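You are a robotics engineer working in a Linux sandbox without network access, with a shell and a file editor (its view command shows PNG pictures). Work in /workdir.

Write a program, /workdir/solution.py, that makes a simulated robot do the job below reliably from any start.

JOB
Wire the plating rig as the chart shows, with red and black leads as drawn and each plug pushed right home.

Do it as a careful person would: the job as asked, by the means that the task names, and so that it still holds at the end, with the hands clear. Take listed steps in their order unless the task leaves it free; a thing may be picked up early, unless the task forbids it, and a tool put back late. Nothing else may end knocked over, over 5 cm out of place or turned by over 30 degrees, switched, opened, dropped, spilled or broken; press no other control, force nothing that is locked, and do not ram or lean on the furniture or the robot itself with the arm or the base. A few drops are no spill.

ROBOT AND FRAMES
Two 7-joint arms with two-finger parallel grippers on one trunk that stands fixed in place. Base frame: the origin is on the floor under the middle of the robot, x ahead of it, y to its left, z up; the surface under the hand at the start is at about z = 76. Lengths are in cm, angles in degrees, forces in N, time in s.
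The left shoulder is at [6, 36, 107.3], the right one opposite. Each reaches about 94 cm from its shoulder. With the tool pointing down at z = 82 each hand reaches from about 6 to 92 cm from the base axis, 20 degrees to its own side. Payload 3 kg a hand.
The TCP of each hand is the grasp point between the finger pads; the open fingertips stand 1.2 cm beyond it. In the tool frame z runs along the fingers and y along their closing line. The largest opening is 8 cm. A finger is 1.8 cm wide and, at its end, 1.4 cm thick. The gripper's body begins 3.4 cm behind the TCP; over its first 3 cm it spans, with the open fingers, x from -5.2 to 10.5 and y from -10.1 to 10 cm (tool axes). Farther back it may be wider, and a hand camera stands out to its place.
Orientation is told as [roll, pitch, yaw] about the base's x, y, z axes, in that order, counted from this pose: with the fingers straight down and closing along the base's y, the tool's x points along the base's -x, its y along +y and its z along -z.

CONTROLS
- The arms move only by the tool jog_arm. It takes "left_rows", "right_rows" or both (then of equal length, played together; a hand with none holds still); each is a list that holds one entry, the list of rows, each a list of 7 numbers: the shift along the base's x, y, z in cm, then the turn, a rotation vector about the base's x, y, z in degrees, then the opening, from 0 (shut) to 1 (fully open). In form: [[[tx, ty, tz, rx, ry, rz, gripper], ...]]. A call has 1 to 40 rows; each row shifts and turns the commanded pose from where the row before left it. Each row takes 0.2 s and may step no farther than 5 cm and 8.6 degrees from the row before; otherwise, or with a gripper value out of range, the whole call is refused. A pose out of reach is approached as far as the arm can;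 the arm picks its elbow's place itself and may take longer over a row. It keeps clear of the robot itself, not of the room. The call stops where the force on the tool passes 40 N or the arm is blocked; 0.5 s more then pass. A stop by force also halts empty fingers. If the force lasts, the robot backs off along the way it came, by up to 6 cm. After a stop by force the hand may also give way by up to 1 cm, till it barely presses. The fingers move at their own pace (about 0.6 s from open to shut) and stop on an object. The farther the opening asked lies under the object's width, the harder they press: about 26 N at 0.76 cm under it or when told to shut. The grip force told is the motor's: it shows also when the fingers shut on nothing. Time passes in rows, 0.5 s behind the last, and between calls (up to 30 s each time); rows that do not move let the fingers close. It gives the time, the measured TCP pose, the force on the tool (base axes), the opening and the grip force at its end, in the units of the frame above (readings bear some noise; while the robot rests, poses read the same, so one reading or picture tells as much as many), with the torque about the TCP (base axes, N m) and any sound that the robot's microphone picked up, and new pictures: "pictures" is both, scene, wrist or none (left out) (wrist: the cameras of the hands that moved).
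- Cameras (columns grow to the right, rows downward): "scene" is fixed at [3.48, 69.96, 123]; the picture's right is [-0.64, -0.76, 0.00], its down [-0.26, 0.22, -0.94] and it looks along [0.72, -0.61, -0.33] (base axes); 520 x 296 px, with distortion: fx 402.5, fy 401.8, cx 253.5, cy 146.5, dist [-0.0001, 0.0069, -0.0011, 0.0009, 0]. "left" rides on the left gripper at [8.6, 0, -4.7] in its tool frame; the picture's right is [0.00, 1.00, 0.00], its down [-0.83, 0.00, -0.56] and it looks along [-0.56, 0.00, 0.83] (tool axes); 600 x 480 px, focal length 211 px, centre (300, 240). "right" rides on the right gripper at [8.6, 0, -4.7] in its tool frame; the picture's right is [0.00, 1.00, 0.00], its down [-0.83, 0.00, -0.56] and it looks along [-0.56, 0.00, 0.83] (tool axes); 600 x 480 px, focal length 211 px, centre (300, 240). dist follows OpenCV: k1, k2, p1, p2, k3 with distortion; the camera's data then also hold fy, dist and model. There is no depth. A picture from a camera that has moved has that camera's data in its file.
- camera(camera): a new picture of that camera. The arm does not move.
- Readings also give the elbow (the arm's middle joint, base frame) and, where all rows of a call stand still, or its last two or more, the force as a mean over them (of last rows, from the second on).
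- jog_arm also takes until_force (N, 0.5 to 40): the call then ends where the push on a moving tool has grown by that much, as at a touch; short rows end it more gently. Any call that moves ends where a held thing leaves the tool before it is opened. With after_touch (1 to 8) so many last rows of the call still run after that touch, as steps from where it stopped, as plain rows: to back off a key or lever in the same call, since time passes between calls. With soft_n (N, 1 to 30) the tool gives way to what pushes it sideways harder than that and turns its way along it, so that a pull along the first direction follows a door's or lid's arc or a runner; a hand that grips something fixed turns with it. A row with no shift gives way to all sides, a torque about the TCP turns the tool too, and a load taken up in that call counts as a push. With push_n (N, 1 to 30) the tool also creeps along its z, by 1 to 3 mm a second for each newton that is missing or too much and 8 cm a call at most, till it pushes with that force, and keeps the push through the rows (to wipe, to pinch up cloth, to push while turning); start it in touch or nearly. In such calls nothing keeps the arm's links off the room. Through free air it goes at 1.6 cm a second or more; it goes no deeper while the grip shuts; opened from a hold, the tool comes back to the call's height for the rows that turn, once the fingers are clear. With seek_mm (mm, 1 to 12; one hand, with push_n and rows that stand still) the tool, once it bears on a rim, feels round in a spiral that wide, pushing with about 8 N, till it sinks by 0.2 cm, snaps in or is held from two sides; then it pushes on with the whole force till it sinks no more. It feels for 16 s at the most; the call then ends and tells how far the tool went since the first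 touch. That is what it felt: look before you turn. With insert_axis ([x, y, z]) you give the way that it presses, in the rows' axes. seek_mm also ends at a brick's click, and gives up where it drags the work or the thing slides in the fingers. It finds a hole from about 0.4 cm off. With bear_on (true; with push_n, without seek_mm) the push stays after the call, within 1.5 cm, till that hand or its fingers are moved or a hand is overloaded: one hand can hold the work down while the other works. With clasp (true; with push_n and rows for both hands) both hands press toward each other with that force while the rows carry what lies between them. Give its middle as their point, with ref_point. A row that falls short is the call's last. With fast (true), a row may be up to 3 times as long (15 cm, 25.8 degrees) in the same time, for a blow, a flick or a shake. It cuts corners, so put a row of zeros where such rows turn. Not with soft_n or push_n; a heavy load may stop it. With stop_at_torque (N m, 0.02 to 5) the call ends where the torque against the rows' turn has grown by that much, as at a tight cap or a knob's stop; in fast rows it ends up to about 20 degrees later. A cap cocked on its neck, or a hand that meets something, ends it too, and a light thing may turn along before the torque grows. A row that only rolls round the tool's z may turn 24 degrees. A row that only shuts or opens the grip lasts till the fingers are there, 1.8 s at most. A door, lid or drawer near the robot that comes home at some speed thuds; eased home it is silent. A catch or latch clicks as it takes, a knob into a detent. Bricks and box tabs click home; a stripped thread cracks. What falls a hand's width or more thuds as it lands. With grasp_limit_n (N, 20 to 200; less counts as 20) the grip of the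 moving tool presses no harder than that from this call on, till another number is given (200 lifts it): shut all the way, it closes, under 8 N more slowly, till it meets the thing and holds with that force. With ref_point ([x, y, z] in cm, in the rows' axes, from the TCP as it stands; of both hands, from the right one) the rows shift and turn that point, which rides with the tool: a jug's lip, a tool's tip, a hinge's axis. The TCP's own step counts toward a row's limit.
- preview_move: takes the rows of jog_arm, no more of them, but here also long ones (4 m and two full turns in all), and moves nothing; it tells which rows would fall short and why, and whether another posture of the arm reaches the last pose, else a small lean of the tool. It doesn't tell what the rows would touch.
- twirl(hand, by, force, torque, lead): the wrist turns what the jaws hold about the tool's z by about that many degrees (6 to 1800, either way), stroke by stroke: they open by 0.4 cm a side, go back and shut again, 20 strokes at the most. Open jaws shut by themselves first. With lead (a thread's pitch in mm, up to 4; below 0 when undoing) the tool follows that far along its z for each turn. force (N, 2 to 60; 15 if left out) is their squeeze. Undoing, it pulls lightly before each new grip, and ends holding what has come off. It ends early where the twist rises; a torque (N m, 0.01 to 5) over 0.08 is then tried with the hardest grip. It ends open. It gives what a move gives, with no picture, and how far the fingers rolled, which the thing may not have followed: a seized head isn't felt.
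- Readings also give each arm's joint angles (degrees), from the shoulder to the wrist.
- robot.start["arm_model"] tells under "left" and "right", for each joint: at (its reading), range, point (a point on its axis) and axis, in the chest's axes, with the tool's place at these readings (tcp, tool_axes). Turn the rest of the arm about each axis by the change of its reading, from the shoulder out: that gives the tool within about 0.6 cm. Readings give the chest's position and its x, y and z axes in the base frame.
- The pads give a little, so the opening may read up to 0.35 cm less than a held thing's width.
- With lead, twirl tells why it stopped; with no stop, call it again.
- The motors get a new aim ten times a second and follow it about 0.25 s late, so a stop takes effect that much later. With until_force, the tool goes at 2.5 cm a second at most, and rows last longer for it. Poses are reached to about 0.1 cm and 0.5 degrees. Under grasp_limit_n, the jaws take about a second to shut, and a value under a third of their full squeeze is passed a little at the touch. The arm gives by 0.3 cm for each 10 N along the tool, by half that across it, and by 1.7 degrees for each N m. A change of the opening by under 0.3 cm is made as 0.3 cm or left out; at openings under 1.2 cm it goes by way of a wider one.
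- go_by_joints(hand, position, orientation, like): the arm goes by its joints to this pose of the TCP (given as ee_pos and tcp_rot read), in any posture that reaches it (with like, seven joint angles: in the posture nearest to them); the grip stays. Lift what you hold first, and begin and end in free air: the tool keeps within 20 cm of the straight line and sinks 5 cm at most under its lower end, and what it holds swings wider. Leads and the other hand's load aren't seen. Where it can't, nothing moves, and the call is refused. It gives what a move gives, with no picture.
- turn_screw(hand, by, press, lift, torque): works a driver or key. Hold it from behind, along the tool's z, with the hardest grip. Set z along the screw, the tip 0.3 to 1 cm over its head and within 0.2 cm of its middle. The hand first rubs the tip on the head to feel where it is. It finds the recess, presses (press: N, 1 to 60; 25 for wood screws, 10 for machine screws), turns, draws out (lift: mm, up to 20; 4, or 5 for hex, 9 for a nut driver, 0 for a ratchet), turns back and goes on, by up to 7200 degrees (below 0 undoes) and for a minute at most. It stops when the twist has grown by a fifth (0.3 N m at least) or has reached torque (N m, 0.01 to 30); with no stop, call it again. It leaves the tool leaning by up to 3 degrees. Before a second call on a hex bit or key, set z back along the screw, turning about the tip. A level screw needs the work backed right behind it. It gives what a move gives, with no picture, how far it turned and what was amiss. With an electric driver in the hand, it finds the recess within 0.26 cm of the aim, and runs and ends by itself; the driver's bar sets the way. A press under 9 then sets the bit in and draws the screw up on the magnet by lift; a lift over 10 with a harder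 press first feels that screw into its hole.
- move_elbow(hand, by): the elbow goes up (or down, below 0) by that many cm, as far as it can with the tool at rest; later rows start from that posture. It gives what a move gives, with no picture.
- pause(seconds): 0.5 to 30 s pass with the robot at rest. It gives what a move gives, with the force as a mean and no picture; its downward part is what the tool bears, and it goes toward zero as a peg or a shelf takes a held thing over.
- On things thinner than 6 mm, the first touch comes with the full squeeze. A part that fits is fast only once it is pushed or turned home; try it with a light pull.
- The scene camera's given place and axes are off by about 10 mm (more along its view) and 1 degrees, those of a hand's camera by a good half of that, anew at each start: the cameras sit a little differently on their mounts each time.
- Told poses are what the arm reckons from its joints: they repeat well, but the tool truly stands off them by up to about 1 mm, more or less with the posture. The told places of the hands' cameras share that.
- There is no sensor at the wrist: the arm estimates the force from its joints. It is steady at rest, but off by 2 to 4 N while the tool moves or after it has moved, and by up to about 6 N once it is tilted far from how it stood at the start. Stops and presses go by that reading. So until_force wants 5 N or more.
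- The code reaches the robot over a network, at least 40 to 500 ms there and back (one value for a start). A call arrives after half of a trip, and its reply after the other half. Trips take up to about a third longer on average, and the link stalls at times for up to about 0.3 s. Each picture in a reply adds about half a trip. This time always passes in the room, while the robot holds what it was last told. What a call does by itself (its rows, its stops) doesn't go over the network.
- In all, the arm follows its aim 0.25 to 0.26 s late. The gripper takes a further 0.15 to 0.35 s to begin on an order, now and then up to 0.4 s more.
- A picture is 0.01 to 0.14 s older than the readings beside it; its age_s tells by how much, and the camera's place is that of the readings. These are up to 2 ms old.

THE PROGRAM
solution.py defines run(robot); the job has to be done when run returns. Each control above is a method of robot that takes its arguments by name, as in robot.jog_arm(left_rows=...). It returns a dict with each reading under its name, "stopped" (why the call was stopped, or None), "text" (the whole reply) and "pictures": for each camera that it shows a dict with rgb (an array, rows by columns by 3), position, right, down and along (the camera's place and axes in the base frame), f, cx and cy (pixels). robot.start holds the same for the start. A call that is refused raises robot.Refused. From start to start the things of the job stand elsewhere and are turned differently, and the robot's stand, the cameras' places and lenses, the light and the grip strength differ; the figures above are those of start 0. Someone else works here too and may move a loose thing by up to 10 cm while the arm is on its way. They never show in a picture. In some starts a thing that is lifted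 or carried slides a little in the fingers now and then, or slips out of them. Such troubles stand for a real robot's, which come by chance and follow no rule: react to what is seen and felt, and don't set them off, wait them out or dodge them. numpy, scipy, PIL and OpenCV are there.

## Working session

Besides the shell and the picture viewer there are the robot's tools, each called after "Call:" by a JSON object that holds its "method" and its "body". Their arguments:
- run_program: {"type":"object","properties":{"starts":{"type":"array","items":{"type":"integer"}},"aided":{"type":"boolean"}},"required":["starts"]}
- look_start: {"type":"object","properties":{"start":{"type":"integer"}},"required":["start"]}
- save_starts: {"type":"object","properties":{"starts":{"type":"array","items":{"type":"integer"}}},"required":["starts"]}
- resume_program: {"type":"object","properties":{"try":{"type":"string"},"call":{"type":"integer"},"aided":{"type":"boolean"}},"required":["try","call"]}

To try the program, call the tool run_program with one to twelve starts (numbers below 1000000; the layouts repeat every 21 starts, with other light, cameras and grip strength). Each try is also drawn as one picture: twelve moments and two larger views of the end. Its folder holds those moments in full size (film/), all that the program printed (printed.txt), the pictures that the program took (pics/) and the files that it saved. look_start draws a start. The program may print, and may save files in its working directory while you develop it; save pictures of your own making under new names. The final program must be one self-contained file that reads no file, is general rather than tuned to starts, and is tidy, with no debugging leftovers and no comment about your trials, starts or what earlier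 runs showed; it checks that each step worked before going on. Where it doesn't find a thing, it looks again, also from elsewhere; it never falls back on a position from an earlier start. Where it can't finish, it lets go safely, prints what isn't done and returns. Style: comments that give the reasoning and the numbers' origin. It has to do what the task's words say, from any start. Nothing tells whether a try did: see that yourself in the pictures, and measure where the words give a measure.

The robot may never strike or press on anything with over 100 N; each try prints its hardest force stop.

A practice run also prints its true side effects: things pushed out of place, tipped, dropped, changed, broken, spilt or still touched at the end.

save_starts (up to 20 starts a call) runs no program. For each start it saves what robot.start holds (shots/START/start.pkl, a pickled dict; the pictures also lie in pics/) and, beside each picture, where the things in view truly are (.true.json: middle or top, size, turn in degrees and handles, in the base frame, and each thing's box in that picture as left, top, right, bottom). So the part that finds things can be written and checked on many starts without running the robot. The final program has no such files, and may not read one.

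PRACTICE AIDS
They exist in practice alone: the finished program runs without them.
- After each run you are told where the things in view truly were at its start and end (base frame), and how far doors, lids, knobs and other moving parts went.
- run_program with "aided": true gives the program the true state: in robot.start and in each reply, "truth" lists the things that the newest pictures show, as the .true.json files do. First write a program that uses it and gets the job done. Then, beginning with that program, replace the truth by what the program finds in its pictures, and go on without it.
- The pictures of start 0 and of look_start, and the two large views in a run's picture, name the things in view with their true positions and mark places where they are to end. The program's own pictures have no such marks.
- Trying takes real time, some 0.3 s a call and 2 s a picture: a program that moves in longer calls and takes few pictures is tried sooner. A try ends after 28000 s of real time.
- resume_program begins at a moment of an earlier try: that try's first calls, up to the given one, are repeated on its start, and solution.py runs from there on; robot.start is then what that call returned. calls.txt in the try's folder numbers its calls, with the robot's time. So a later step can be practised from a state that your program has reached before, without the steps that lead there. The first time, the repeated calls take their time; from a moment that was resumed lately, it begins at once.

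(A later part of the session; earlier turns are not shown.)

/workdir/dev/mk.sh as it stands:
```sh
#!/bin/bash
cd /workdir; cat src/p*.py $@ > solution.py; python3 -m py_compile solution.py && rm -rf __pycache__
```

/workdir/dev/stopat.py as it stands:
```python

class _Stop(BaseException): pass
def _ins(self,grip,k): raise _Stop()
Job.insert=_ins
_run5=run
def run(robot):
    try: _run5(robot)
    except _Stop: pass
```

Call:
{"method": "run_program", "body": {"starts": [8013,7341,7467,6165,7173,7488,7509,7530,7551,7572], "aided": true}}

```text
start 8013: the program crashed; ended at 134 s after 71 calls; force stops 0; side effects: none; picture: runs/052_start8013/film.png
truly, at the start (base frame, cm): red lead middle [62.3, 3.2, 76.3]; red plug middle [61.8, 23.4, 76.6], turned 1.0 degrees; red plug middle [62.2, -17.0, 76.7], turned 177.0 degrees; black lead middle [66.8, 9.4, 76.4]; black plug middle [67.6, 29.6, 76.6], turned -3.0 degrees; black plug middle [65.3, -10.8, 76.6], turned 177.0 degrees; red lead middle [67.6, -1.9, 76.3]; red plug middle [68.7, 18.3, 76.6], turned 177.0 degrees; red plug middle [66.6, -22.1, 76.6], turned -2.0 degrees; black lead middle [69.7, 6.0, 76.5]; black plug middle [70.9, 25.9, 76.6], turned 1.0 degrees; black plug middle [62.2, -12.1, 77.2], turned 146.0 degrees; red lead middle [72.7, -4.4, 76.3]; red plug middle [74.1, 15.7, 76.6], turned 176.0 degrees; red plug middle [71.5, -24.6, 76.6], turned -5.0 degrees; plating rig middle [82.8, 3.0, 81.1], turned -90.0 degrees
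truly, at the end (base frame, cm): red lead middle [75.6, 57.7, 76.3]; red plug middle [75.5, 37.5, 76.7], turned 138.0 degrees; black lead middle [67.0, 9.4, 76.3]; black plug middle [68.1, 29.5, 76.6], turned 149.0 degrees; black plug middle [66.0, -10.8, 76.7], turned 37.0 degrees; red lead middle [67.6, -1.9, 76.3]; red plug middle [68.7, 18.3, 76.6], turned 176.0 degrees; red plug middle [66.6, -22.1, 76.7], turned -2.0 degrees; black lead middle [70.1, 6.2, 76.5]; black plug middle [71.5, 26.1, 76.7], turned 3.0 degrees; black plug middle [63.6, -12.7, 76.7], turned 168.0 degrees; red lead middle [72.7, -4.4, 76.3]; red plug middle [74.1, 15.7, 76.6], turned 176.0 degrees; red plug middle [71.5, -24.6, 76.6], turned -5.0 degrees; plating rig middle [82.8, 3.0, 81.1], turned -90.0 degrees; right wing nut middle [98.0, -6.0, 81.1], turned to -0.0 degrees (shut 0.0, open 1440.0)
truly, parts that move: right wing nut turns from 0 (shut) to 1440 (open) degrees: -0 at the start, -0 to -0 on the way, -0 at the end
troubles 0 rakes 0 relays 0 snaps 0 thuds 0 untwist 0 edge ['0.00'] repush 0
Traceback (most recent call last):
  File "solution.py", line 1582, in run
    try: _run5(robot)
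         ~~~~~^^^^^^^
  File "solution.py", line 1570, in run
    try: _run0(robot)
         ~~~~~^^^^^^^
  File "solution.py", line 1491, in run
    job.wire()
    ~~~~~~~~^^
  File "solution.py", line 1462, in wire
    self.begin_lead(failures)
    ~~~~~~~~~~~~~~~^^^^^^^^^^
  File "solution.py", line 1281, in begin_lead
    self.stow(heads, views[0])
    ~~~~~~~~~^^^^^^^^^^^^^^^^^
  File "solution.py", line 1227, in stow
    self.uncross(upper)
    ~~~~~~~~~~~~^^^^^^^
  File "solution.py", line 1255, in uncross
    self.move_plug(min(plugs, key=lambda plug: plug.middle[0]), place, -90.0, by_front=True)
    ~~~~~~~~~~~~~~^^^^^^^^^^^^^^^^^^^^^^^^^^^^^^^^^^^^^^^^^^^^^^^^^^^^^^^^^^^^^^^^^^^^^^^^^^
  File "solution.py", line 1542, in g
    if msg: print(msg(self,*a,**k))
                  ~~~^^^^^^^^^^^^^
TypeError: <lambda>() got an unexpected keyword argument 'by_front'

start 7341: the program crashed; ended at 145 s after 71 calls; force stops 0; side effects: none; picture: runs/052_start7341/film.png
truly, at the start (base frame, cm): red lead middle [62.3, 3.2, 76.3]; red plug middle [61.8, 23.4, 76.6], turned 1.0 degrees; red plug middle [62.2, -17.0, 76.7], turned 177.0 degrees; black lead middle [66.8, 9.4, 76.4]; black plug middle [67.6, 29.6, 76.6], turned -3.0 degrees; black plug middle [65.3, -10.8, 76.6], turned 177.0 degrees; red lead middle [67.6, -1.9, 76.3]; red plug middle [68.7, 18.3, 76.6], turned 177.0 degrees; red plug middle [66.6, -22.1, 76.6], turned -2.0 degrees; black lead middle [69.7, 6.1, 76.5]; black plug middle [70.9, 25.9, 76.6], turned 1.0 degrees; black plug middle [62.2, -12.1, 77.2], turned 146.0 degrees; red lead middle [72.7, -4.4, 76.3]; red plug middle [74.1, 15.7, 76.6], turned 176.0 degrees; red plug middle [71.5, -24.6, 76.6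], turned -5.0 degrees; caliper jaw middle [86.1, -34.3, 77.0], slid to -0.0 (shut 0.0, open 13.0)
truly, at the end (base frame, cm): red lead middle [75.3, 57.7, 76.3]; red plug middle [75.4, 37.5, 76.6], turned 1.0 degrees; black lead middle [67.0, 9.4, 76.3]; black plug middle [68.1, 29.6, 76.6], turned 171.0 degrees; black plug middle [66.0, -10.8, 76.7], turned 5.0 degrees; red lead middle [67.6, -1.9, 76.3]; red plug middle [68.7, 18.3, 76.6], turned 176.0 degrees; red plug middle [66.6, -22.1, 76.7], turned -2.0 degrees; black lead middle [69.9, 6.2, 76.5]; black plug middle [71.2, 26.0, 76.7], turned 3.0 degrees; black plug middle [63.7, -12.9, 76.7], turned 164.0 degrees; red lead middle [72.7, -4.4, 76.3]; red plug middle [74.1, 15.7, 76.6], turned 176.0 degrees; red plug middle [71.5, -24.6, 76.6], turned -5.0 degrees; plating rig middle [82.8, 3.0, 81.1], turned -90.0 degrees; right wing nut middle [98.0, -6.0, 81.1], turned to -0.0 degrees (shut 0.0, open 1440.0)
truly, parts that move: caliper jaw slides from 0 (shut) to 130 (open) mm: -0 at the start, -0 to -0 on the way, -0 at the end; right wing nut turns from 0 (shut) to 1440 (open) degrees: -0 at the start, -0 to -0 on the way, -0 at the end
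troubles 0 rakes 0 relays 0 snaps 0 thuds 0 untwist 0 edge ['0.00'] repush 0
Traceback (most recent call last):
  File "solution.py", line 1582, in run
    try: _run5(robot)
         ~~~~~^^^^^^^
  File "solution.py", line 1570, in run
    try: _run0(robot)
         ~~~~~^^^^^^^
  File "solution.py", line 1491, in run
    job.wire()
    ~~~~~~~~^^
  File "solution.py", line 1462, in wire
    self.begin_lead(failures)
    ~~~~~~~~~~~~~~~^^^^^^^^^^
  File "solution.py", line 1281, in begin_lead
    self.stow(heads, views[0])
    ~~~~~~~~~^^^^^^^^^^^^^^^^^
  File "solution.py", line 1227, in stow
    self.uncross(upper)
    ~~~~~~~~~~~~^^^^^^^
  File "solution.py", line 1255, in uncross
    self.move_plug(min(plugs, key=lambda plug: plug.middle[0]), place, -90.0, by_front=True)
    ~~~~~~~~~~~~~~^^^^^^^^^^^^^^^^^^^^^^^^^^^^^^^^^^^^^^^^^^^^^^^^^^^^^^^^^^^^^^^^^^^^^^^^^^
  File "solution.py", line 1542, in g
    if msg: print(msg(self,*a,**k))
                  ~~~^^^^^^^^^^^^^
TypeError: <lambda>() got an unexpected keyword argument 'by_front'

start 7467: the program crashed; ended at 145 s after 71 calls; force stops 0; side effects: none; picture: runs/052_start7467/film.png
truly, at the start (base frame, cm): red lead middle [62.3, 3.2, 76.3]; red plug middle [61.8, 23.4, 76.6], turned 1.0 degrees; red plug middle [62.2, -17.0, 76.7], turned 177.0 degrees; black lead middle [66.8, 9.4, 76.4]; black plug middle [67.6, 29.6, 76.6], turned -3.0 degrees; black plug middle [65.3, -10.8, 76.6], turned 177.0 degrees; red lead middle [67.6, -1.9, 76.3]; red plug middle [68.7, 18.3, 76.6], turned 177.0 degrees; red plug middle [66.6, -22.1, 76.6], turned -2.0 degrees; black lead middle [69.7, 6.0, 76.5]; black plug middle [70.9, 25.9, 76.6], turned 1.0 degrees; black plug middle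 [62.2, -12.1, 77.2], turned 146.0 degrees; red lead middle [72.7, -4.4, 76.3]; red plug middle [74.1, 15.7, 76.6], turned 176.0 degrees; red plug middle [71.5, -24.6, 76.6], turned -5.0 degrees; wiring chart middle [94.2, 29.5, 89.6], turned -90.0 degrees
truly, at the end (base frame, cm): red lead middle [75.4, 57.4, 76.3]; red plug middle [75.5, 37.2, 76.6], turned 1.0 degrees; black lead middle [67.1, 9.4, 76.3]; black plug middle [68.1, 29.5, 76.6], turned -3.0 degrees; black plug middle [66.2, -10.8, 76.7], turned 179.0 degrees; red lead middle [67.6, -1.9, 76.3]; red plug middle [68.7, 18.3, 76.6], turned 177.0 degrees; red plug middle [66.6, -22.1, 76.6], turned -2.0 degrees; black lead middle [70.0, 6.1, 76.5]; black plug middle [71.7, 26.0, 76.7], turned 178.0 degrees; black plug middle [63.7, -12.9, 76.8], turned -122.0 degrees; red lead middle [72.7, -4.4, 76.3]; red plug middle [74.1, 15.7, 76.6], turned 176.0 degrees; red plug middle [71.5, -24.6, 76.6], turned -5.0 degrees; plating rig middle [82.8, 3.0, 81.1], turned -90.0 degrees; right wing nut middle [98.0, -6.0, 81.1], turned to -0.0 degrees (shut 0.0, open 1440.0)
truly, parts that move: caliper jaw slides from 0 (shut) to 130 (open) mm: -0 at the start, -0 to -0 on the way, -0 at the end; right wing nut turns from 0 (shut) to 1440 (open) degrees: -0 at the start, -0 to -0 on the way, -0 at the end
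troubles 0 rakes 0 relays 0 snaps 0 thuds 0 untwist 0 edge ['0.00'] repush 0
Traceback (most recent call last):
  File "solution.py", line 1582, in run
    try: _run5(robot)
         ~~~~~^^^^^^^
  File "solution.py", line 1570, in run
    try: _run0(robot)
         ~~~~~^^^^^^^
  File "solution.py", line 1491, in run
    job.wire()
    ~~~~~~~~^^
  File "solution.py", line 1462, in wire
    self.begin_lead(failures)
    ~~~~~~~~~~~~~~~^^^^^^^^^^
  File "solution.py", line 1281, in begin_lead
    self.stow(heads, views[0])
    ~~~~~~~~~^^^^^^^^^^^^^^^^^
  File "solution.py", line 1227, in stow
    self.uncross(upper)
    ~~~~~~~~~~~~^^^^^^^
  File "solution.py", line 1255, in uncross
    self.move_plug(min(plugs, key=lambda plug: plug.middle[0]), place, -90.0, by_front=True)
    ~~~~~~~~~~~~~~^^^^^^^^^^^^^^^^^^^^^^^^^^^^^^^^^^^^^^^^^^^^^^^^^^^^^^^^^^^^^^^^^^^^^^^^^^
  File "solution.py", line 1542, in g
    if msg: print(msg(self,*a,**k))
                  ~~~^^^^^^^^^^^^^
TypeError: <lambda>() got an unexpected keyword argument 'by_front'

start 6165: the program crashed; ended at 133 s after 71 calls; force stops 0; side effects: none; picture: runs/052_start6165/film.png
truly, at the start (base frame, cm): red lead middle [62.3, 3.2, 76.3]; red plug middle [61.8, 23.4, 76.6], turned 1.0 degrees; red plug middle [62.2, -17.0, 76.7], turned 177.0 degrees; black lead middle [66.8, 9.4, 76.4]; black plug middle [67.6, 29.6, 76.6], turned -3.0 degrees; black plug middle [65.3, -10.8, 76.6], turned 177.0 degrees; red lead middle [67.6, -1.9, 76.3]; red plug middle [68.7, 18.3, 76.6], turned 177.0 degrees; red plug middle [66.6, -22.1, 76.6], turned -2.0 degrees; black lead middle [69.7, 6.0, 76.5]; black plug middle [70.9, 25.9, 76.6], turned 1.0 degrees; black plug middle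 [62.2, -12.1, 77.2], turned 146.0 degrees; red lead middle [72.7, -4.4, 76.3]; red plug middle [74.1, 15.7, 76.6], turned 176.0 degrees; red plug middle [71.5, -24.6, 76.6], turned -5.0 degrees; caliper jaw middle [86.1, -34.3, 77.0], slid to -0.0 (shut 0.0, open 13.0)
truly, at the end (base frame, cm): red lead middle [75.5, 57.5, 76.3]; red plug middle [75.5, 37.3, 76.6], turned 1.0 degrees; black lead middle [66.9, 9.4, 76.4]; black plug middle [67.6, 29.6, 76.6], turned -2.0 degrees; black plug middle [66.0, -10.8, 76.6], turned -180.0 degrees; red lead middle [67.6, -1.9, 76.3]; red plug middle [68.7, 18.3, 76.6], turned 176.0 degrees; red plug middle [66.6, -22.1, 76.6], turned -2.0 degrees; black lead middle [70.1, 6.1, 76.6]; black plug middle [71.5, 26.0, 76.7], turned 3.0 degrees; black plug middle [64.2, -12.9, 76.8], turned -177.0 degrees; red lead middle [72.7, -4.4, 76.3]; red plug middle [74.1, 15.7, 76.6], turned 176.0 degrees; red plug middle [71.5, -24.6, 76.6], turned -5.0 degrees; plating rig middle [82.8, 3.0, 81.1], turned -90.0 degrees; right wing nut middle [98.0, -6.0, 81.1], turned to -0.0 degrees (shut 0.0, open 1440.0)
truly, parts that move: caliper jaw slides from 0 (shut) to 130 (open) mm: -0 at the start, -0 to -0 on the way, -0 at the end; right wing nut turns from 0 (shut) to 1440 (open) degrees: -0 at the start, -0 to -0 on the way, -0 at the end
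troubles 0 rakes 0 relays 0 snaps 0 thuds 0 untwist 0 edge ['0.00'] repush 0
Traceback (most recent call last):
  File "solution.py", line 1582, in run
    try: _run5(robot)
         ~~~~~^^^^^^^
  File "solution.py", line 1570, in run
    try: _run0(robot)
         ~~~~~^^^^^^^
  File "solution.py", line 1491, in run
    job.wire()
    ~~~~~~~~^^
  File "solution.py", line 1462, in wire
    self.begin_lead(failures)
    ~~~~~~~~~~~~~~~^^^^^^^^^^
  File "solution.py", line 1281, in begin_lead
    self.stow(heads, views[0])
    ~~~~~~~~~^^^^^^^^^^^^^^^^^
  File "solution.py", line 1227, in stow
    self.uncross(upper)
    ~~~~~~~~~~~~^^^^^^^
  File "solution.py", line 1255, in uncross
    self.move_plug(min(plugs, key=lambda plug: plug.middle[0]), place, -90.0, by_front=True)
    ~~~~~~~~~~~~~~^^^^^^^^^^^^^^^^^^^^^^^^^^^^^^^^^^^^^^^^^^^^^^^^^^^^^^^^^^^^^^^^^^^^^^^^^^
  File "solution.py", line 1542, in g
    if msg: print(msg(self,*a,**k))
                  ~~~^^^^^^^^^^^^^
TypeError: <lambda>() got an unexpected keyword argument 'by_front'

start 7173: the program crashed; ended at 136 s after 71 calls; force stops 0; side effects: none; picture: runs/052_start7173/film.png
truly, at the start (base frame, cm): red lead middle [62.3, 3.2, 76.3]; red plug middle [61.8, 23.4, 76.6], turned 1.0 degrees; red plug middle [62.2, -17.0, 76.7], turned 177.0 degrees; black lead middle [66.8, 9.4, 76.4]; black plug middle [67.6, 29.6, 76.6], turned -3.0 degrees; black plug middle [65.3, -10.8, 76.6], turned 177.0 degrees; red lead middle [67.6, -1.9, 76.3]; red plug middle [68.7, 18.3, 76.6], turned 177.0 degrees; red plug middle [66.6, -22.1, 76.6], turned -2.0 degrees; black lead middle [69.7, 6.0, 76.5]; black plug middle [70.9, 25.9, 76.6], turned 1.0 degrees; black plug middle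 [62.2, -12.1, 77.2], turned 146.0 degrees; red lead middle [72.7, -4.4, 76.3]; red plug middle [74.1, 15.7, 76.6], turned 176.0 degrees; red plug middle [71.5, -24.6, 76.6], turned -5.0 degrees; wiring chart middle [94.2, 29.5, 89.6], turned -90.0 degrees
truly, at the end (base frame, cm): red lead middle [75.3, 57.5, 76.3]; red plug middle [75.4, 37.3, 76.6], turned 1.0 degrees; black lead middle [66.9, 9.4, 76.3]; black plug middle [67.8, 29.6, 76.6], turned -3.0 degrees; black plug middle [66.0, -10.8, 76.7], turned -180.0 degrees; red lead middle [67.6, -1.9, 76.3]; red plug middle [68.7, 18.3, 76.6], turned 177.0 degrees; red plug middle [66.6, -22.1, 76.7], turned -2.0 degrees; black lead middle [70.2, 6.1, 76.6]; black plug middle [71.6, 26.0, 76.7], turned 4.0 degrees; black plug middle [64.0, -12.8, 76.8], turned -147.0 degrees; red lead middle [72.7, -4.4, 76.3]; red plug middle [74.1, 15.7, 76.6], turned 176.0 degrees; red plug middle [71.5, -24.6, 76.6], turned -5.0 degrees; plating rig middle [82.8, 3.0, 81.1], turned -90.0 degrees; right wing nut middle [98.0, -6.0, 81.1], turned to -0.0 degrees (shut 0.0, open 1440.0)
truly, parts that move: right wing nut turns from 0 (shut) to 1440 (open) degrees: -0 at the start, -0 to -0 on the way, -0 at the end
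troubles 0 rakes 0 relays 0 snaps 0 thuds 0 untwist 0 edge ['0.00'] repush 0
Traceback (most recent call last):
  File "solution.py", line 1582, in run
    try: _run5(robot)
         ~~~~~^^^^^^^
  File "solution.py", line 1570, in run
    try: _run0(robot)
         ~~~~~^^^^^^^
  File "solution.py", line 1491, in run
    job.wire()
    ~~~~~~~~^^
  File "solution.py", line 1462, in wire
    self.begin_lead(failures)
    ~~~~~~~~~~~~~~~^^^^^^^^^^
  File "solution.py", line 1281, in begin_lead
    self.stow(heads, views[0])
    ~~~~~~~~~^^^^^^^^^^^^^^^^^
  File "solution.py", line 1227, in stow
    self.uncross(upper)
    ~~~~~~~~~~~~^^^^^^^
  File "solution.py", line 1255, in uncross
    self.move_plug(min(plugs, key=lambda plug: plug.middle[0]), place, -90.0, by_front=True)
    ~~~~~~~~~~~~~~^^^^^^^^^^^^^^^^^^^^^^^^^^^^^^^^^^^^^^^^^^^^^^^^^^^^^^^^^^^^^^^^^^^^^^^^^^
  File "solution.py", line 1542, in g
    if msg: print(msg(self,*a,**k))
                  ~~~^^^^^^^^^^^^^
TypeError: <lambda>() got an unexpected keyword argument 'by_front'

start 7488: the program crashed; ended at 127 s after 71 calls; force stops 0; side effects: none; picture: runs/052_start7488/film.png
truly, at the start (base frame, cm): red lead middle [62.3, 3.2, 76.3]; red plug middle [61.8, 23.4, 76.6], turned 1.0 degrees; red plug middle [62.2, -17.0, 76.7], turned 177.0 degrees; black lead middle [66.8, 9.4, 76.4]; black plug middle [67.6, 29.6, 76.6], turned -3.0 degrees; black plug middle [65.3, -10.8, 76.6], turned 177.0 degrees; red lead middle [67.6, -1.9, 76.3]; red plug middle [68.7, 18.3, 76.6], turned 177.0 degrees; red plug middle [66.6, -22.1, 76.6], turned -2.0 degrees; black lead middle [69.7, 6.0, 76.5]; black plug middle [70.9, 25.9, 76.6], turned 1.0 degrees; black plug middle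 [62.2, -12.1, 77.2], turned 146.0 degrees; red lead middle [72.7, -4.4, 76.3]; red plug middle [74.1, 15.7, 76.6], turned 176.0 degrees; red plug middle [71.5, -24.6, 76.6], turned -5.0 degrees
truly, at the end (base frame, cm): red lead middle [75.1, 57.7, 76.3]; red plug middle [75.5, 37.5, 76.6], turned 2.0 degrees; black lead middle [67.0, 9.4, 76.3]; black plug middle [68.0, 29.5, 76.7], turned -2.0 degrees; black plug middle [66.3, -10.8, 76.7], turned 179.0 degrees; red lead middle [67.6, -1.9, 76.3]; red plug middle [68.8, 18.3, 76.6], turned 177.0 degrees; red plug middle [66.6, -22.1, 76.7], turned -2.0 degrees; black lead middle [69.9, 6.1, 76.5]; black plug middle [71.6, 26.0, 76.7], turned 3.0 degrees; black plug middle [63.6, -12.8, 76.8], turned -169.0 degrees; red lead middle [72.7, -4.4, 76.3]; red plug middle [74.1, 15.7, 76.6], turned 176.0 degrees; red plug middle [71.5, -24.6, 76.6], turned -5.0 degrees; plating rig middle [82.8, 3.0, 81.1], turned -90.0 degrees; right wing nut middle [98.0, -6.0, 81.1], turned to -0.0 degrees (shut 0.0, open 1440.0)
truly, parts that move: right wing nut turns from 0 (shut) to 1440 (open) degrees: -0 at the start, -0 to -0 on the way, -0 at the end
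troubles 0 rakes 0 relays 0 snaps 0 thuds 0 untwist 0 edge ['0.00'] repush 0
Traceback (most recent call last):
  File "solution.py", line 1582, in run
    try: _run5(robot)
         ~~~~~^^^^^^^
  File "solution.py", line 1570, in run
    try: _run0(robot)
         ~~~~~^^^^^^^
  File "solution.py", line 1491, in run
    job.wire()
    ~~~~~~~~^^
  File "solution.py", line 1462, in wire
    self.begin_lead(failures)
    ~~~~~~~~~~~~~~~^^^^^^^^^^
  File "solution.py", line 1281, in begin_lead
    self.stow(heads, views[0])
    ~~~~~~~~~^^^^^^^^^^^^^^^^^
  File "solution.py", line 1227, in stow
    self.uncross(upper)
    ~~~~~~~~~~~~^^^^^^^
  File "solution.py", line 1255, in uncross
    self.move_plug(min(plugs, key=lambda plug: plug.middle[0]), place, -90.0, by_front=True)
    ~~~~~~~~~~~~~~^^^^^^^^^^^^^^^^^^^^^^^^^^^^^^^^^^^^^^^^^^^^^^^^^^^^^^^^^^^^^^^^^^^^^^^^^^
  File "solution.py", line 1542, in g
    if msg: print(msg(self,*a,**k))
                  ~~~^^^^^^^^^^^^^
TypeError: <lambda>() got an unexpected keyword argument 'by_front'

start 7509: the program crashed; ended at 127 s after 71 calls; force stops 0; side effects: none; picture: runs/052_start7509/film.png
truly, at the start (base frame, cm): red lead middle [62.3, 3.2, 76.3]; red plug middle [61.8, 23.4, 76.6], turned 1.0 degrees; red plug middle [62.2, -17.0, 76.7], turned 177.0 degrees; black lead middle [66.8, 9.4, 76.4]; black plug middle [67.6, 29.6, 76.6], turned -3.0 degrees; black plug middle [65.3, -10.8, 76.6], turned 177.0 degrees; red lead middle [67.6, -1.9, 76.3]; red plug middle [68.7, 18.3, 76.6], turned 177.0 degrees; red plug middle [66.6, -22.1, 76.6], turned -2.0 degrees; black lead middle [69.7, 6.0, 76.5]; black plug middle [70.9, 25.9, 76.6], turned 1.0 degrees; black plug middle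 [62.2, -12.1, 77.2], turned 146.0 degrees; red lead middle [72.7, -4.4, 76.3]; red plug middle [74.1, 15.7, 76.6], turned 176.0 degrees; red plug middle [71.5, -24.6, 76.6], turned -5.0 degrees
truly, at the end (base frame, cm): red lead middle [75.4, 57.5, 76.3]; red plug middle [75.4, 37.3, 76.6], turned 0.0 degrees; black lead middle [67.0, 9.4, 76.3]; black plug middle [68.1, 29.6, 76.6], turned 20.0 degrees; black plug middle [65.9, -10.8, 76.7], turned 157.0 degrees; red lead middle [67.6, -1.9, 76.3]; red plug middle [68.7, 18.3, 76.6], turned 176.0 degrees; red plug middle [66.6, -22.1, 76.6], turned -2.0 degrees; black lead middle [70.0, 6.2, 76.5]; black plug middle [71.2, 26.0, 76.7], turned 2.0 degrees; black plug middle [63.3, -12.5, 76.7], turned 158.0 degrees; red lead middle [72.7, -4.4, 76.3]; red plug middle [74.1, 15.7, 76.6], turned 176.0 degrees; red plug middle [71.5, -24.6, 76.6], turned -5.0 degrees; plating rig middle [82.8, 3.0, 81.1], turned -90.0 degrees; right wing nut middle [98.0, -6.0, 81.1], turned to -0.0 degrees (shut 0.0, open 1440.0)
truly, parts that move: right wing nut turns from 0 (shut) to 1440 (open) degrees: -0 at the start, -0 to -0 on the way, -0 at the end
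troubles 0 rakes 0 relays 0 snaps 0 thuds 0 untwist 0 edge ['0.00'] repush 0
Traceback (most recent call last):
  File "solution.py", line 1582, in run
    try: _run5(robot)
         ~~~~~^^^^^^^
  File "solution.py", line 1570, in run
    try: _run0(robot)
         ~~~~~^^^^^^^
  File "solution.py", line 1491, in run
    job.wire()
    ~~~~~~~~^^
  File "solution.py", line 1462, in wire
    self.begin_lead(failures)
    ~~~~~~~~~~~~~~~^^^^^^^^^^
  File "solution.py", line 1281, in begin_lead
    self.stow(heads, views[0])
    ~~~~~~~~~^^^^^^^^^^^^^^^^^
  File "solution.py", line 1227, in stow
    self.uncross(upper)
    ~~~~~~~~~~~~^^^^^^^
  File "solution.py", line 1255, in uncross
    self.move_plug(min(plugs, key=lambda plug: plug.middle[0]), place, -90.0, by_front=True)
    ~~~~~~~~~~~~~~^^^^^^^^^^^^^^^^^^^^^^^^^^^^^^^^^^^^^^^^^^^^^^^^^^^^^^^^^^^^^^^^^^^^^^^^^^
  File "solution.py", line 1542, in g
    if msg: print(msg(self,*a,**k))
                  ~~~^^^^^^^^^^^^^
TypeError: <lambda>() got an unexpected keyword argument 'by_front'

start 7530: the program ran to its end; ended at 375 s after 172 calls; force stops 0; side effects: pl red2 b is still touched; picture: runs/052_start7530/film.png
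truly, at the start (base frame, cm): red lead middle [62.3, 3.2, 76.3]; red plug middle [61.8, 23.4, 76.6], turned 1.0 degrees; red plug middle [62.2, -17.0, 76.7], turned 177.0 degrees; black lead middle [66.8, 9.4, 76.4]; black plug middle [67.6, 29.6, 76.6], turned -3.0 degrees; black plug middle [65.3, -10.8, 76.6], turned 177.0 degrees; red lead middle [67.6, -1.9, 76.3]; red plug middle [68.7, 18.3, 76.6], turned 177.0 degrees; red plug middle [66.6, -22.1, 76.6], turned -2.0 degrees; black lead middle [69.7, 6.0, 76.5]; black plug middle [70.9, 25.9, 76.6], turned 1.0 degrees; black plug middle [62.2, -12.1, 77.2], turned 146.0 degrees; red lead middle [72.7, -4.4, 76.3]; red plug middle [74.1, 15.7, 76.6], turned 176.0 degrees; red plug middle [71.5, -24.6, 76.6], turned -5.0 degrees; wiring chart middle [94.2, 29.5, 89.6], turned -90.0 degrees
truly, at the end (base frame, cm): red lead middle [75.4, 57.5, 76.3]; red plug middle [75.3, 37.3, 76.6], turned 1.0 degrees; red lead middle [71.5, 62.6, 76.3]; red plug middle [71.4, 42.4, 76.7], turned 174.0 degrees; black plug middle [67.1, 45.1, 76.7], turned 176.0 degrees; red lead middle [67.6, -5.1, 79.1]; red plug middle [69.9, 14.5, 76.7], turned -8.0 degrees; red plug middle [67.0, -24.5, 83.9], turned -171.0 degrees; caliper jaw middle [86.1, -34.3, 77.0], slid to -0.0 (shut 0.0, open 13.0); slide caliper middle [87.7, -41.0, 76.2], turned -90.0 degrees; ball peen hammer middle [98.5, -30.0, 77.5], turned 90.0 degrees; plating rig middle [82.8, 3.0, 81.1], turned -90.0 degrees; right wing nut middle [98.0, -6.0, 81.1], turned to -0.0 degrees (shut 0.0, open 1440.0); stud board middle [98.0, -2.0, 79.4], turned -90.0 degrees; left wing nut middle [98.0, 2.0, 81.1], turned to -0.0 degrees (shut 0.0, open 1440.0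)
truly, parts that move: caliper jaw slides from 0 (shut) to 130 (open) mm: -0 at the start, -0 to -0 on the way, -0 at the end; right wing nut turns from 0 (shut) to 1440 (open) degrees: -0 at the start, -0 to -0 on the way, -0 at the end; left wing nut turns from 0 (shut) to 1440 (open) degrees: -0 at the start, -0 to -0 on the way, -0 at the end
troubles 0 rakes 2 relays 0 snaps 0 thuds 0 untwist 0 edge ['0.00', '0.00', '0.00', '0.00'] repush 0

start 7551: the program crashed; ended at 132 s after 71 calls; force stops 0; side effects: none; picture: runs/052_start7551/film.png
truly, at the start (base frame, cm): red lead middle [62.3, 3.2, 76.3]; red plug middle [61.8, 23.4, 76.6], turned 1.0 degrees; red plug middle [62.2, -17.0, 76.7], turned 177.0 degrees; black lead middle [66.8, 9.4, 76.4]; black plug middle [67.6, 29.6, 76.6], turned -3.0 degrees; black plug middle [65.3, -10.8, 76.6], turned 177.0 degrees; red lead middle [67.6, -1.9, 76.3]; red plug middle [68.7, 18.3, 76.6], turned 177.0 degrees; red plug middle [66.6, -22.1, 76.6], turned -2.0 degrees; black lead middle [69.7, 6.1, 76.5]; black plug middle [70.9, 25.9, 76.6], turned 1.0 degrees; black plug middle [62.2, -12.1, 77.2], turned 146.0 degrees; red lead middle [72.7, -4.4, 76.3]; red plug middle [74.1, 15.7, 76.6], turned 176.0 degrees; red plug middle [71.5, -24.6, 76.6], turned -5.0 degrees; wiring chart middle [94.2, 29.5, 89.6], turned -90.0 degrees
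truly, at the end (base frame, cm): red lead middle [75.2, 57.5, 76.3]; red plug middle [75.4, 37.3, 76.6], turned 1.0 degrees; black lead middle [67.0, 9.4, 76.3]; black plug middle [68.1, 29.6, 76.6], turned 173.0 degrees; black plug middle [65.9, -10.8, 76.7], turned 2.0 degrees; red lead middle [67.6, -1.9, 76.3]; red plug middle [68.7, 18.3, 76.7], turned 176.0 degrees; red plug middle [66.6, -22.1, 76.7], turned -2.0 degrees; black lead middle [70.3, 6.4, 76.5]; black plug middle [71.5, 26.2, 76.7], turned 4.0 degrees; black plug middle [63.4, -12.2, 76.8], turned 175.0 degrees; red lead middle [72.7, -4.4, 76.3]; red plug middle [74.1, 15.7, 76.6], turned 176.0 degrees; red plug middle [71.5, -24.6, 76.6], turned -5.0 degrees; plating rig middle [82.8, 3.0, 81.1], turned -90.0 degrees; right wing nut middle [98.0, -6.0, 81.1], turned to -0.0 degrees (shut 0.0, open 1440.0)
truly, parts that move: caliper jaw slides from 0 (shut) to 130 (open) mm: -0 at the start, -0 to -0 on the way, -0 at the end; right wing nut turns from 0 (shut) to 1440 (open) degrees: -0 at the start, -0 to -0 on the way, -0 at the end
troubles 0 rakes 0 relays 0 snaps 0 thuds 0 untwist 0 edge ['0.00'] repush 0
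Traceback (most recent call last):
  File "solution.py", line 1582, in run
    try: _run5(robot)
         ~~~~~^^^^^^^
  File "solution.py", line 1570, in run
    try: _run0(robot)
         ~~~~~^^^^^^^
  File "solution.py", line 1491, in run
    job.wire()
    ~~~~~~~~^^
  File "solution.py", line 1462, in wire
    self.begin_lead(failures)
    ~~~~~~~~~~~~~~~^^^^^^^^^^
  File "solution.py", line 1281, in begin_lead
    self.stow(heads, views[0])
    ~~~~~~~~~^^^^^^^^^^^^^^^^^
  File "solution.py", line 1227, in stow
    self.uncross(upper)
    ~~~~~~~~~~~~^^^^^^^
  File "solution.py", line 1255, in uncross
    self.move_plug(min(plugs, key=lambda plug: plug.middle[0]), place, -90.0, by_front=True)
    ~~~~~~~~~~~~~~^^^^^^^^^^^^^^^^^^^^^^^^^^^^^^^^^^^^^^^^^^^^^^^^^^^^^^^^^^^^^^^^^^^^^^^^^^
  File "solution.py", line 1542, in g
    if msg: print(msg(self,*a,**k))
                  ~~~^^^^^^^^^^^^^
TypeError: <lambda>() got an unexpected keyword argument 'by_front'

start 7572: the program crashed; ended at 132 s after 71 calls; force stops 0; side effects: none; picture: runs/052_start7572/film.png
truly, at the start (base frame, cm): red lead middle [62.3, 3.2, 76.3]; red plug middle [61.8, 23.4, 76.6], turned 1.0 degrees; red plug middle [62.2, -17.0, 76.7], turned 177.0 degrees; black lead middle [66.8, 9.4, 76.4]; black plug middle [67.6, 29.6, 76.6], turned -3.0 degrees; black plug middle [65.3, -10.8, 76.6], turned 177.0 degrees; red lead middle [67.6, -1.9, 76.3]; red plug middle [68.7, 18.3, 76.6], turned 177.0 degrees; red plug middle [66.6, -22.1, 76.6], turned -2.0 degrees; black lead middle [69.7, 6.0, 76.5]; black plug middle [70.9, 25.9, 76.6], turned 1.0 degrees; black plug middle [62.2, -12.1, 77.2], turned 146.0 degrees; red lead middle [72.7, -4.4, 76.3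]; red plug middle [74.1, 15.7, 76.6], turned 176.0 degrees; red plug middle [71.5, -24.6, 76.6], turned -5.0 degrees; caliper jaw middle [86.1, -34.3, 77.0], slid to -0.0 (shut 0.0, open 13.0)
truly, at the end (base frame, cm): red lead middle [75.4, 57.6, 76.3]; red plug middle [75.5, 37.4, 76.6], turned 1.0 degrees; black lead middle [67.1, 9.4, 76.3]; black plug middle [68.1, 29.5, 76.7], turned 12.0 degrees; black plug middle [66.2, -10.8, 76.7], turned 148.0 degrees; red lead middle [67.6, -1.9, 76.3]; red plug middle [68.7, 18.3, 76.6], turned 177.0 degrees; red plug middle [66.6, -22.1, 76.7], turned -2.0 degrees; black lead middle [70.3, 6.3, 76.5]; black plug middle [71.6, 26.1, 76.7], turned 3.0 degrees; black plug middle [63.7, -12.5, 76.8], turned 180.0 degrees; red lead middle [72.7, -4.4, 76.3]; red plug middle [74.1, 15.7, 76.6], turned 176.0 degrees; red plug middle [71.5, -24.6, 76.6], turned -5.0 degrees; plating rig middle [82.8, 3.0, 81.1], turned -90.0 degrees; right wing nut middle [98.0, -6.0, 81.1], turned to -0.0 degrees (shut 0.0, open 1440.0)
truly, parts that move: caliper jaw slides from 0 (shut) to 130 (open) mm: -0 at the start, -0 to -0 on the way, -0 at the end; right wing nut turns from 0 (shut) to 1440 (open) degrees: -0 at the start, -0 to -0 on the way, -0 at the end
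troubles 0 rakes 0 relays 0 snaps 0 thuds 0 untwist 0 edge ['0.00'] repush 0
Traceback (most recent call last):
  File "solution.py", line 1582, in run
    try: _run5(robot)
         ~~~~~^^^^^^^
  File "solution.py", line 1570, in run
    try: _run0(robot)
         ~~~~~^^^^^^^
  File "solution.py", line 1491, in run
    job.wire()
    ~~~~~~~~^^
  File "solution.py", line 1462, in wire
    self.begin_lead(failures)
    ~~~~~~~~~~~~~~~^^^^^^^^^^
  File "solution.py", line 1281, in begin_lead
    self.stow(heads, views[0])
    ~~~~~~~~~^^^^^^^^^^^^^^^^^
  File "solution.py", line 1227, in stow
    self.uncross(upper)
    ~~~~~~~~~~~~^^^^^^^
  File "solution.py", line 1255, in uncross
    self.move_plug(min(plugs, key=lambda plug: plug.middle[0]), place, -90.0, by_front=True)
    ~~~~~~~~~~~~~~^^^^^^^^^^^^^^^^^^^^^^^^^^^^^^^^^^^^^^^^^^^^^^^^^^^^^^^^^^^^^^^^^^^^^^^^^^
  File "solution.py", line 1542, in g
    if msg: print(msg(self,*a,**k))
                  ~~~^^^^^^^^^^^^^
TypeError: <lambda>() got an unexpected keyword argument 'by_front'
```

```bash
cd /workdir && ls runs | tail -3 && sed -i "s/_wrap(Job,'move_plug',lambda s,p,q,y:/_wrap(Job,'move_plug',lambda s,p,q,y,**k:/" dev/dbg.py && grep -n "move_plug" dev/dbg.py && diff -r src src_v9; awk 'length>100' src/*.py; dev/mk.sh dev/dbg.py dev/stopat.py; grep -n "^##" runs/052_start7530/trace.txt | cut -c1-260 | head -14
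```

```text
052_start7551
052_start7572
052_start8013
70:_wrap(Job,'move_plug',lambda s,p,q,y,**k:'moving to %s'%np.round(q,1))
diff -r src/p4_grips.py src_v9/p4_grips.py
56,59c56,57
<         # Where along the plug the pads are tried in turn.  For plugging, they take the body's rear
<         # half and so stay off the instrument's front; else its middle, rear or front will do.
<         self.tries = (-1.1, -1.1, -1.1) if lean else (-0.3, -1.2, 0.6)
<         self.along = self.tries[0]
---
>         # For plugging, the pads take the body's rear half and so stay off the instrument's front.
>         self.along = -1.1 if lean else -0.3
diff -r src/p5_job.py src_v9/p5_job.py
225,226c225
<         for along in grip.tries:
<             grip.along = along
---
>         for onward in (-0.9, 1.8, -0.9):
231c230,231
<             # A finger stands on a neighbouring lead.  Opening under light pressure rolls it aside.
---
>             # A finger stands on a neighbouring lead.  Opening under light pressure rolls it aside,
>             # and an upright grip may as well go for the rear or the front of the plug's body.
234a235,236
>             if not grip.lean:
>                 grip.along += onward
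276c278
<     def move_plug(self, plug, place, yaw, by_front=False):
---
>     def move_plug(self, plug, place, yaw):
279,280d280
<             if by_front and not grip.lean:
<                 grip.tries, grip.along = (0.6, 0.6, -0.3), 0.6
447,449c447,448
<             # The front of its body lies farthest from the crossing, so the fingers have room there.
<             place = np.array([WORK_X, head.middle[1] - LEAD_SPAN, PLUG_RADIUS])
<             self.move_plug(min(plugs, key=lambda plug: plug.middle[0]), place, -90.0, by_front=True)
---
>             self.move_plug(min(plugs, key=lambda plug: plug.middle[0]),
>                            np.array([WORK_X, head.middle[1] - LEAD_SPAN, PLUG_RADIUS]), -90.0)
35:## plugs: r(-10.2,15.1) 88 s1.57 c1.00 U L, r(-4.9,12.6) 86 s1.58 c1.00 L, r(-17.1,20.2) 90 s1.58 c0.00 L, b(-8.0,22.8) 90 s1.58 c0.00 L, b(-11.4,26.3) 86 s1.57 c0.00 L, b(-13.6,-13.6) -92 s0.95 c1.00
36:## taking r(-17.1,20.2) 90 s1.58 c0.00 left lean 0 back 1 skew 0
44:## towing to [ -3.6  75.2   2.4 -90.  -20. ]
49:## edge red 0.00
58:## moving to [-3.6 34.4  0.6]
59:## taking r(-5.9,35.9) -94 s1.59 c0.00 left lean 0 back 0 skew 0
76:## plugs: r(-10.2,15.2) 88 s1.57 c1.00 U L, r(-4.9,12.6) 86 s1.59 c1.00 L, b(-6.6,22.8) 90 s1.60 c0.00 L, b(-11.1,26.3) 86 s1.56 c0.00 L, r(-3.7,34.4) -90 s1.52 c0.26, r(-3.8,74.6) 92 s1.51 c0.10 L, b(-13.7,-13.2) -98 s0.98 c1.00
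77:## taking b(-11.1,26.3) 86 s1.56 c0.00 left lean 0 back 1 skew 0
85:## towing to [-15.   85.7   1.7 -90.    0. ]
90:## edge black 0.00
103:## plugs: r(-10.4,15.1) 88 s1.57 c0.01 U L, r(-4.9,12.6) 86 s1.58 c1.00 L, b(-14.4,45.4) -90 s1.44 c0.00, b(-6.6,22.8) 88 s1.59 c0.00 L, r(-3.7,34.4) -90 s1.49 c0.38, r(-3.8,74.6) 92 s1.54 c0.03 L
104:## raking the b(-6.6,22.8) 88 s1.59 c0.00
115:## plugs: r(-11.9,15.2) 98 s1.58 c0.27 U L, r(-4.9,12.7) 86 s1.58 c0.08 L, b(-14.4,45.6) -88 s1.44 c0.00, b(-12.2,23.0) 100 s1.55 c0.00 L, r(-3.6,34.3) -90 s1.50 c0.14, r(-3.8,74.6) 92 s1.52 c0.11 L, b(-12.0,19.1) -96 s0.84 c0.00
116:## taking b(-12.2,23.0) 100 s1.55 c0.00 left lean 0 back 1 skew 0
```

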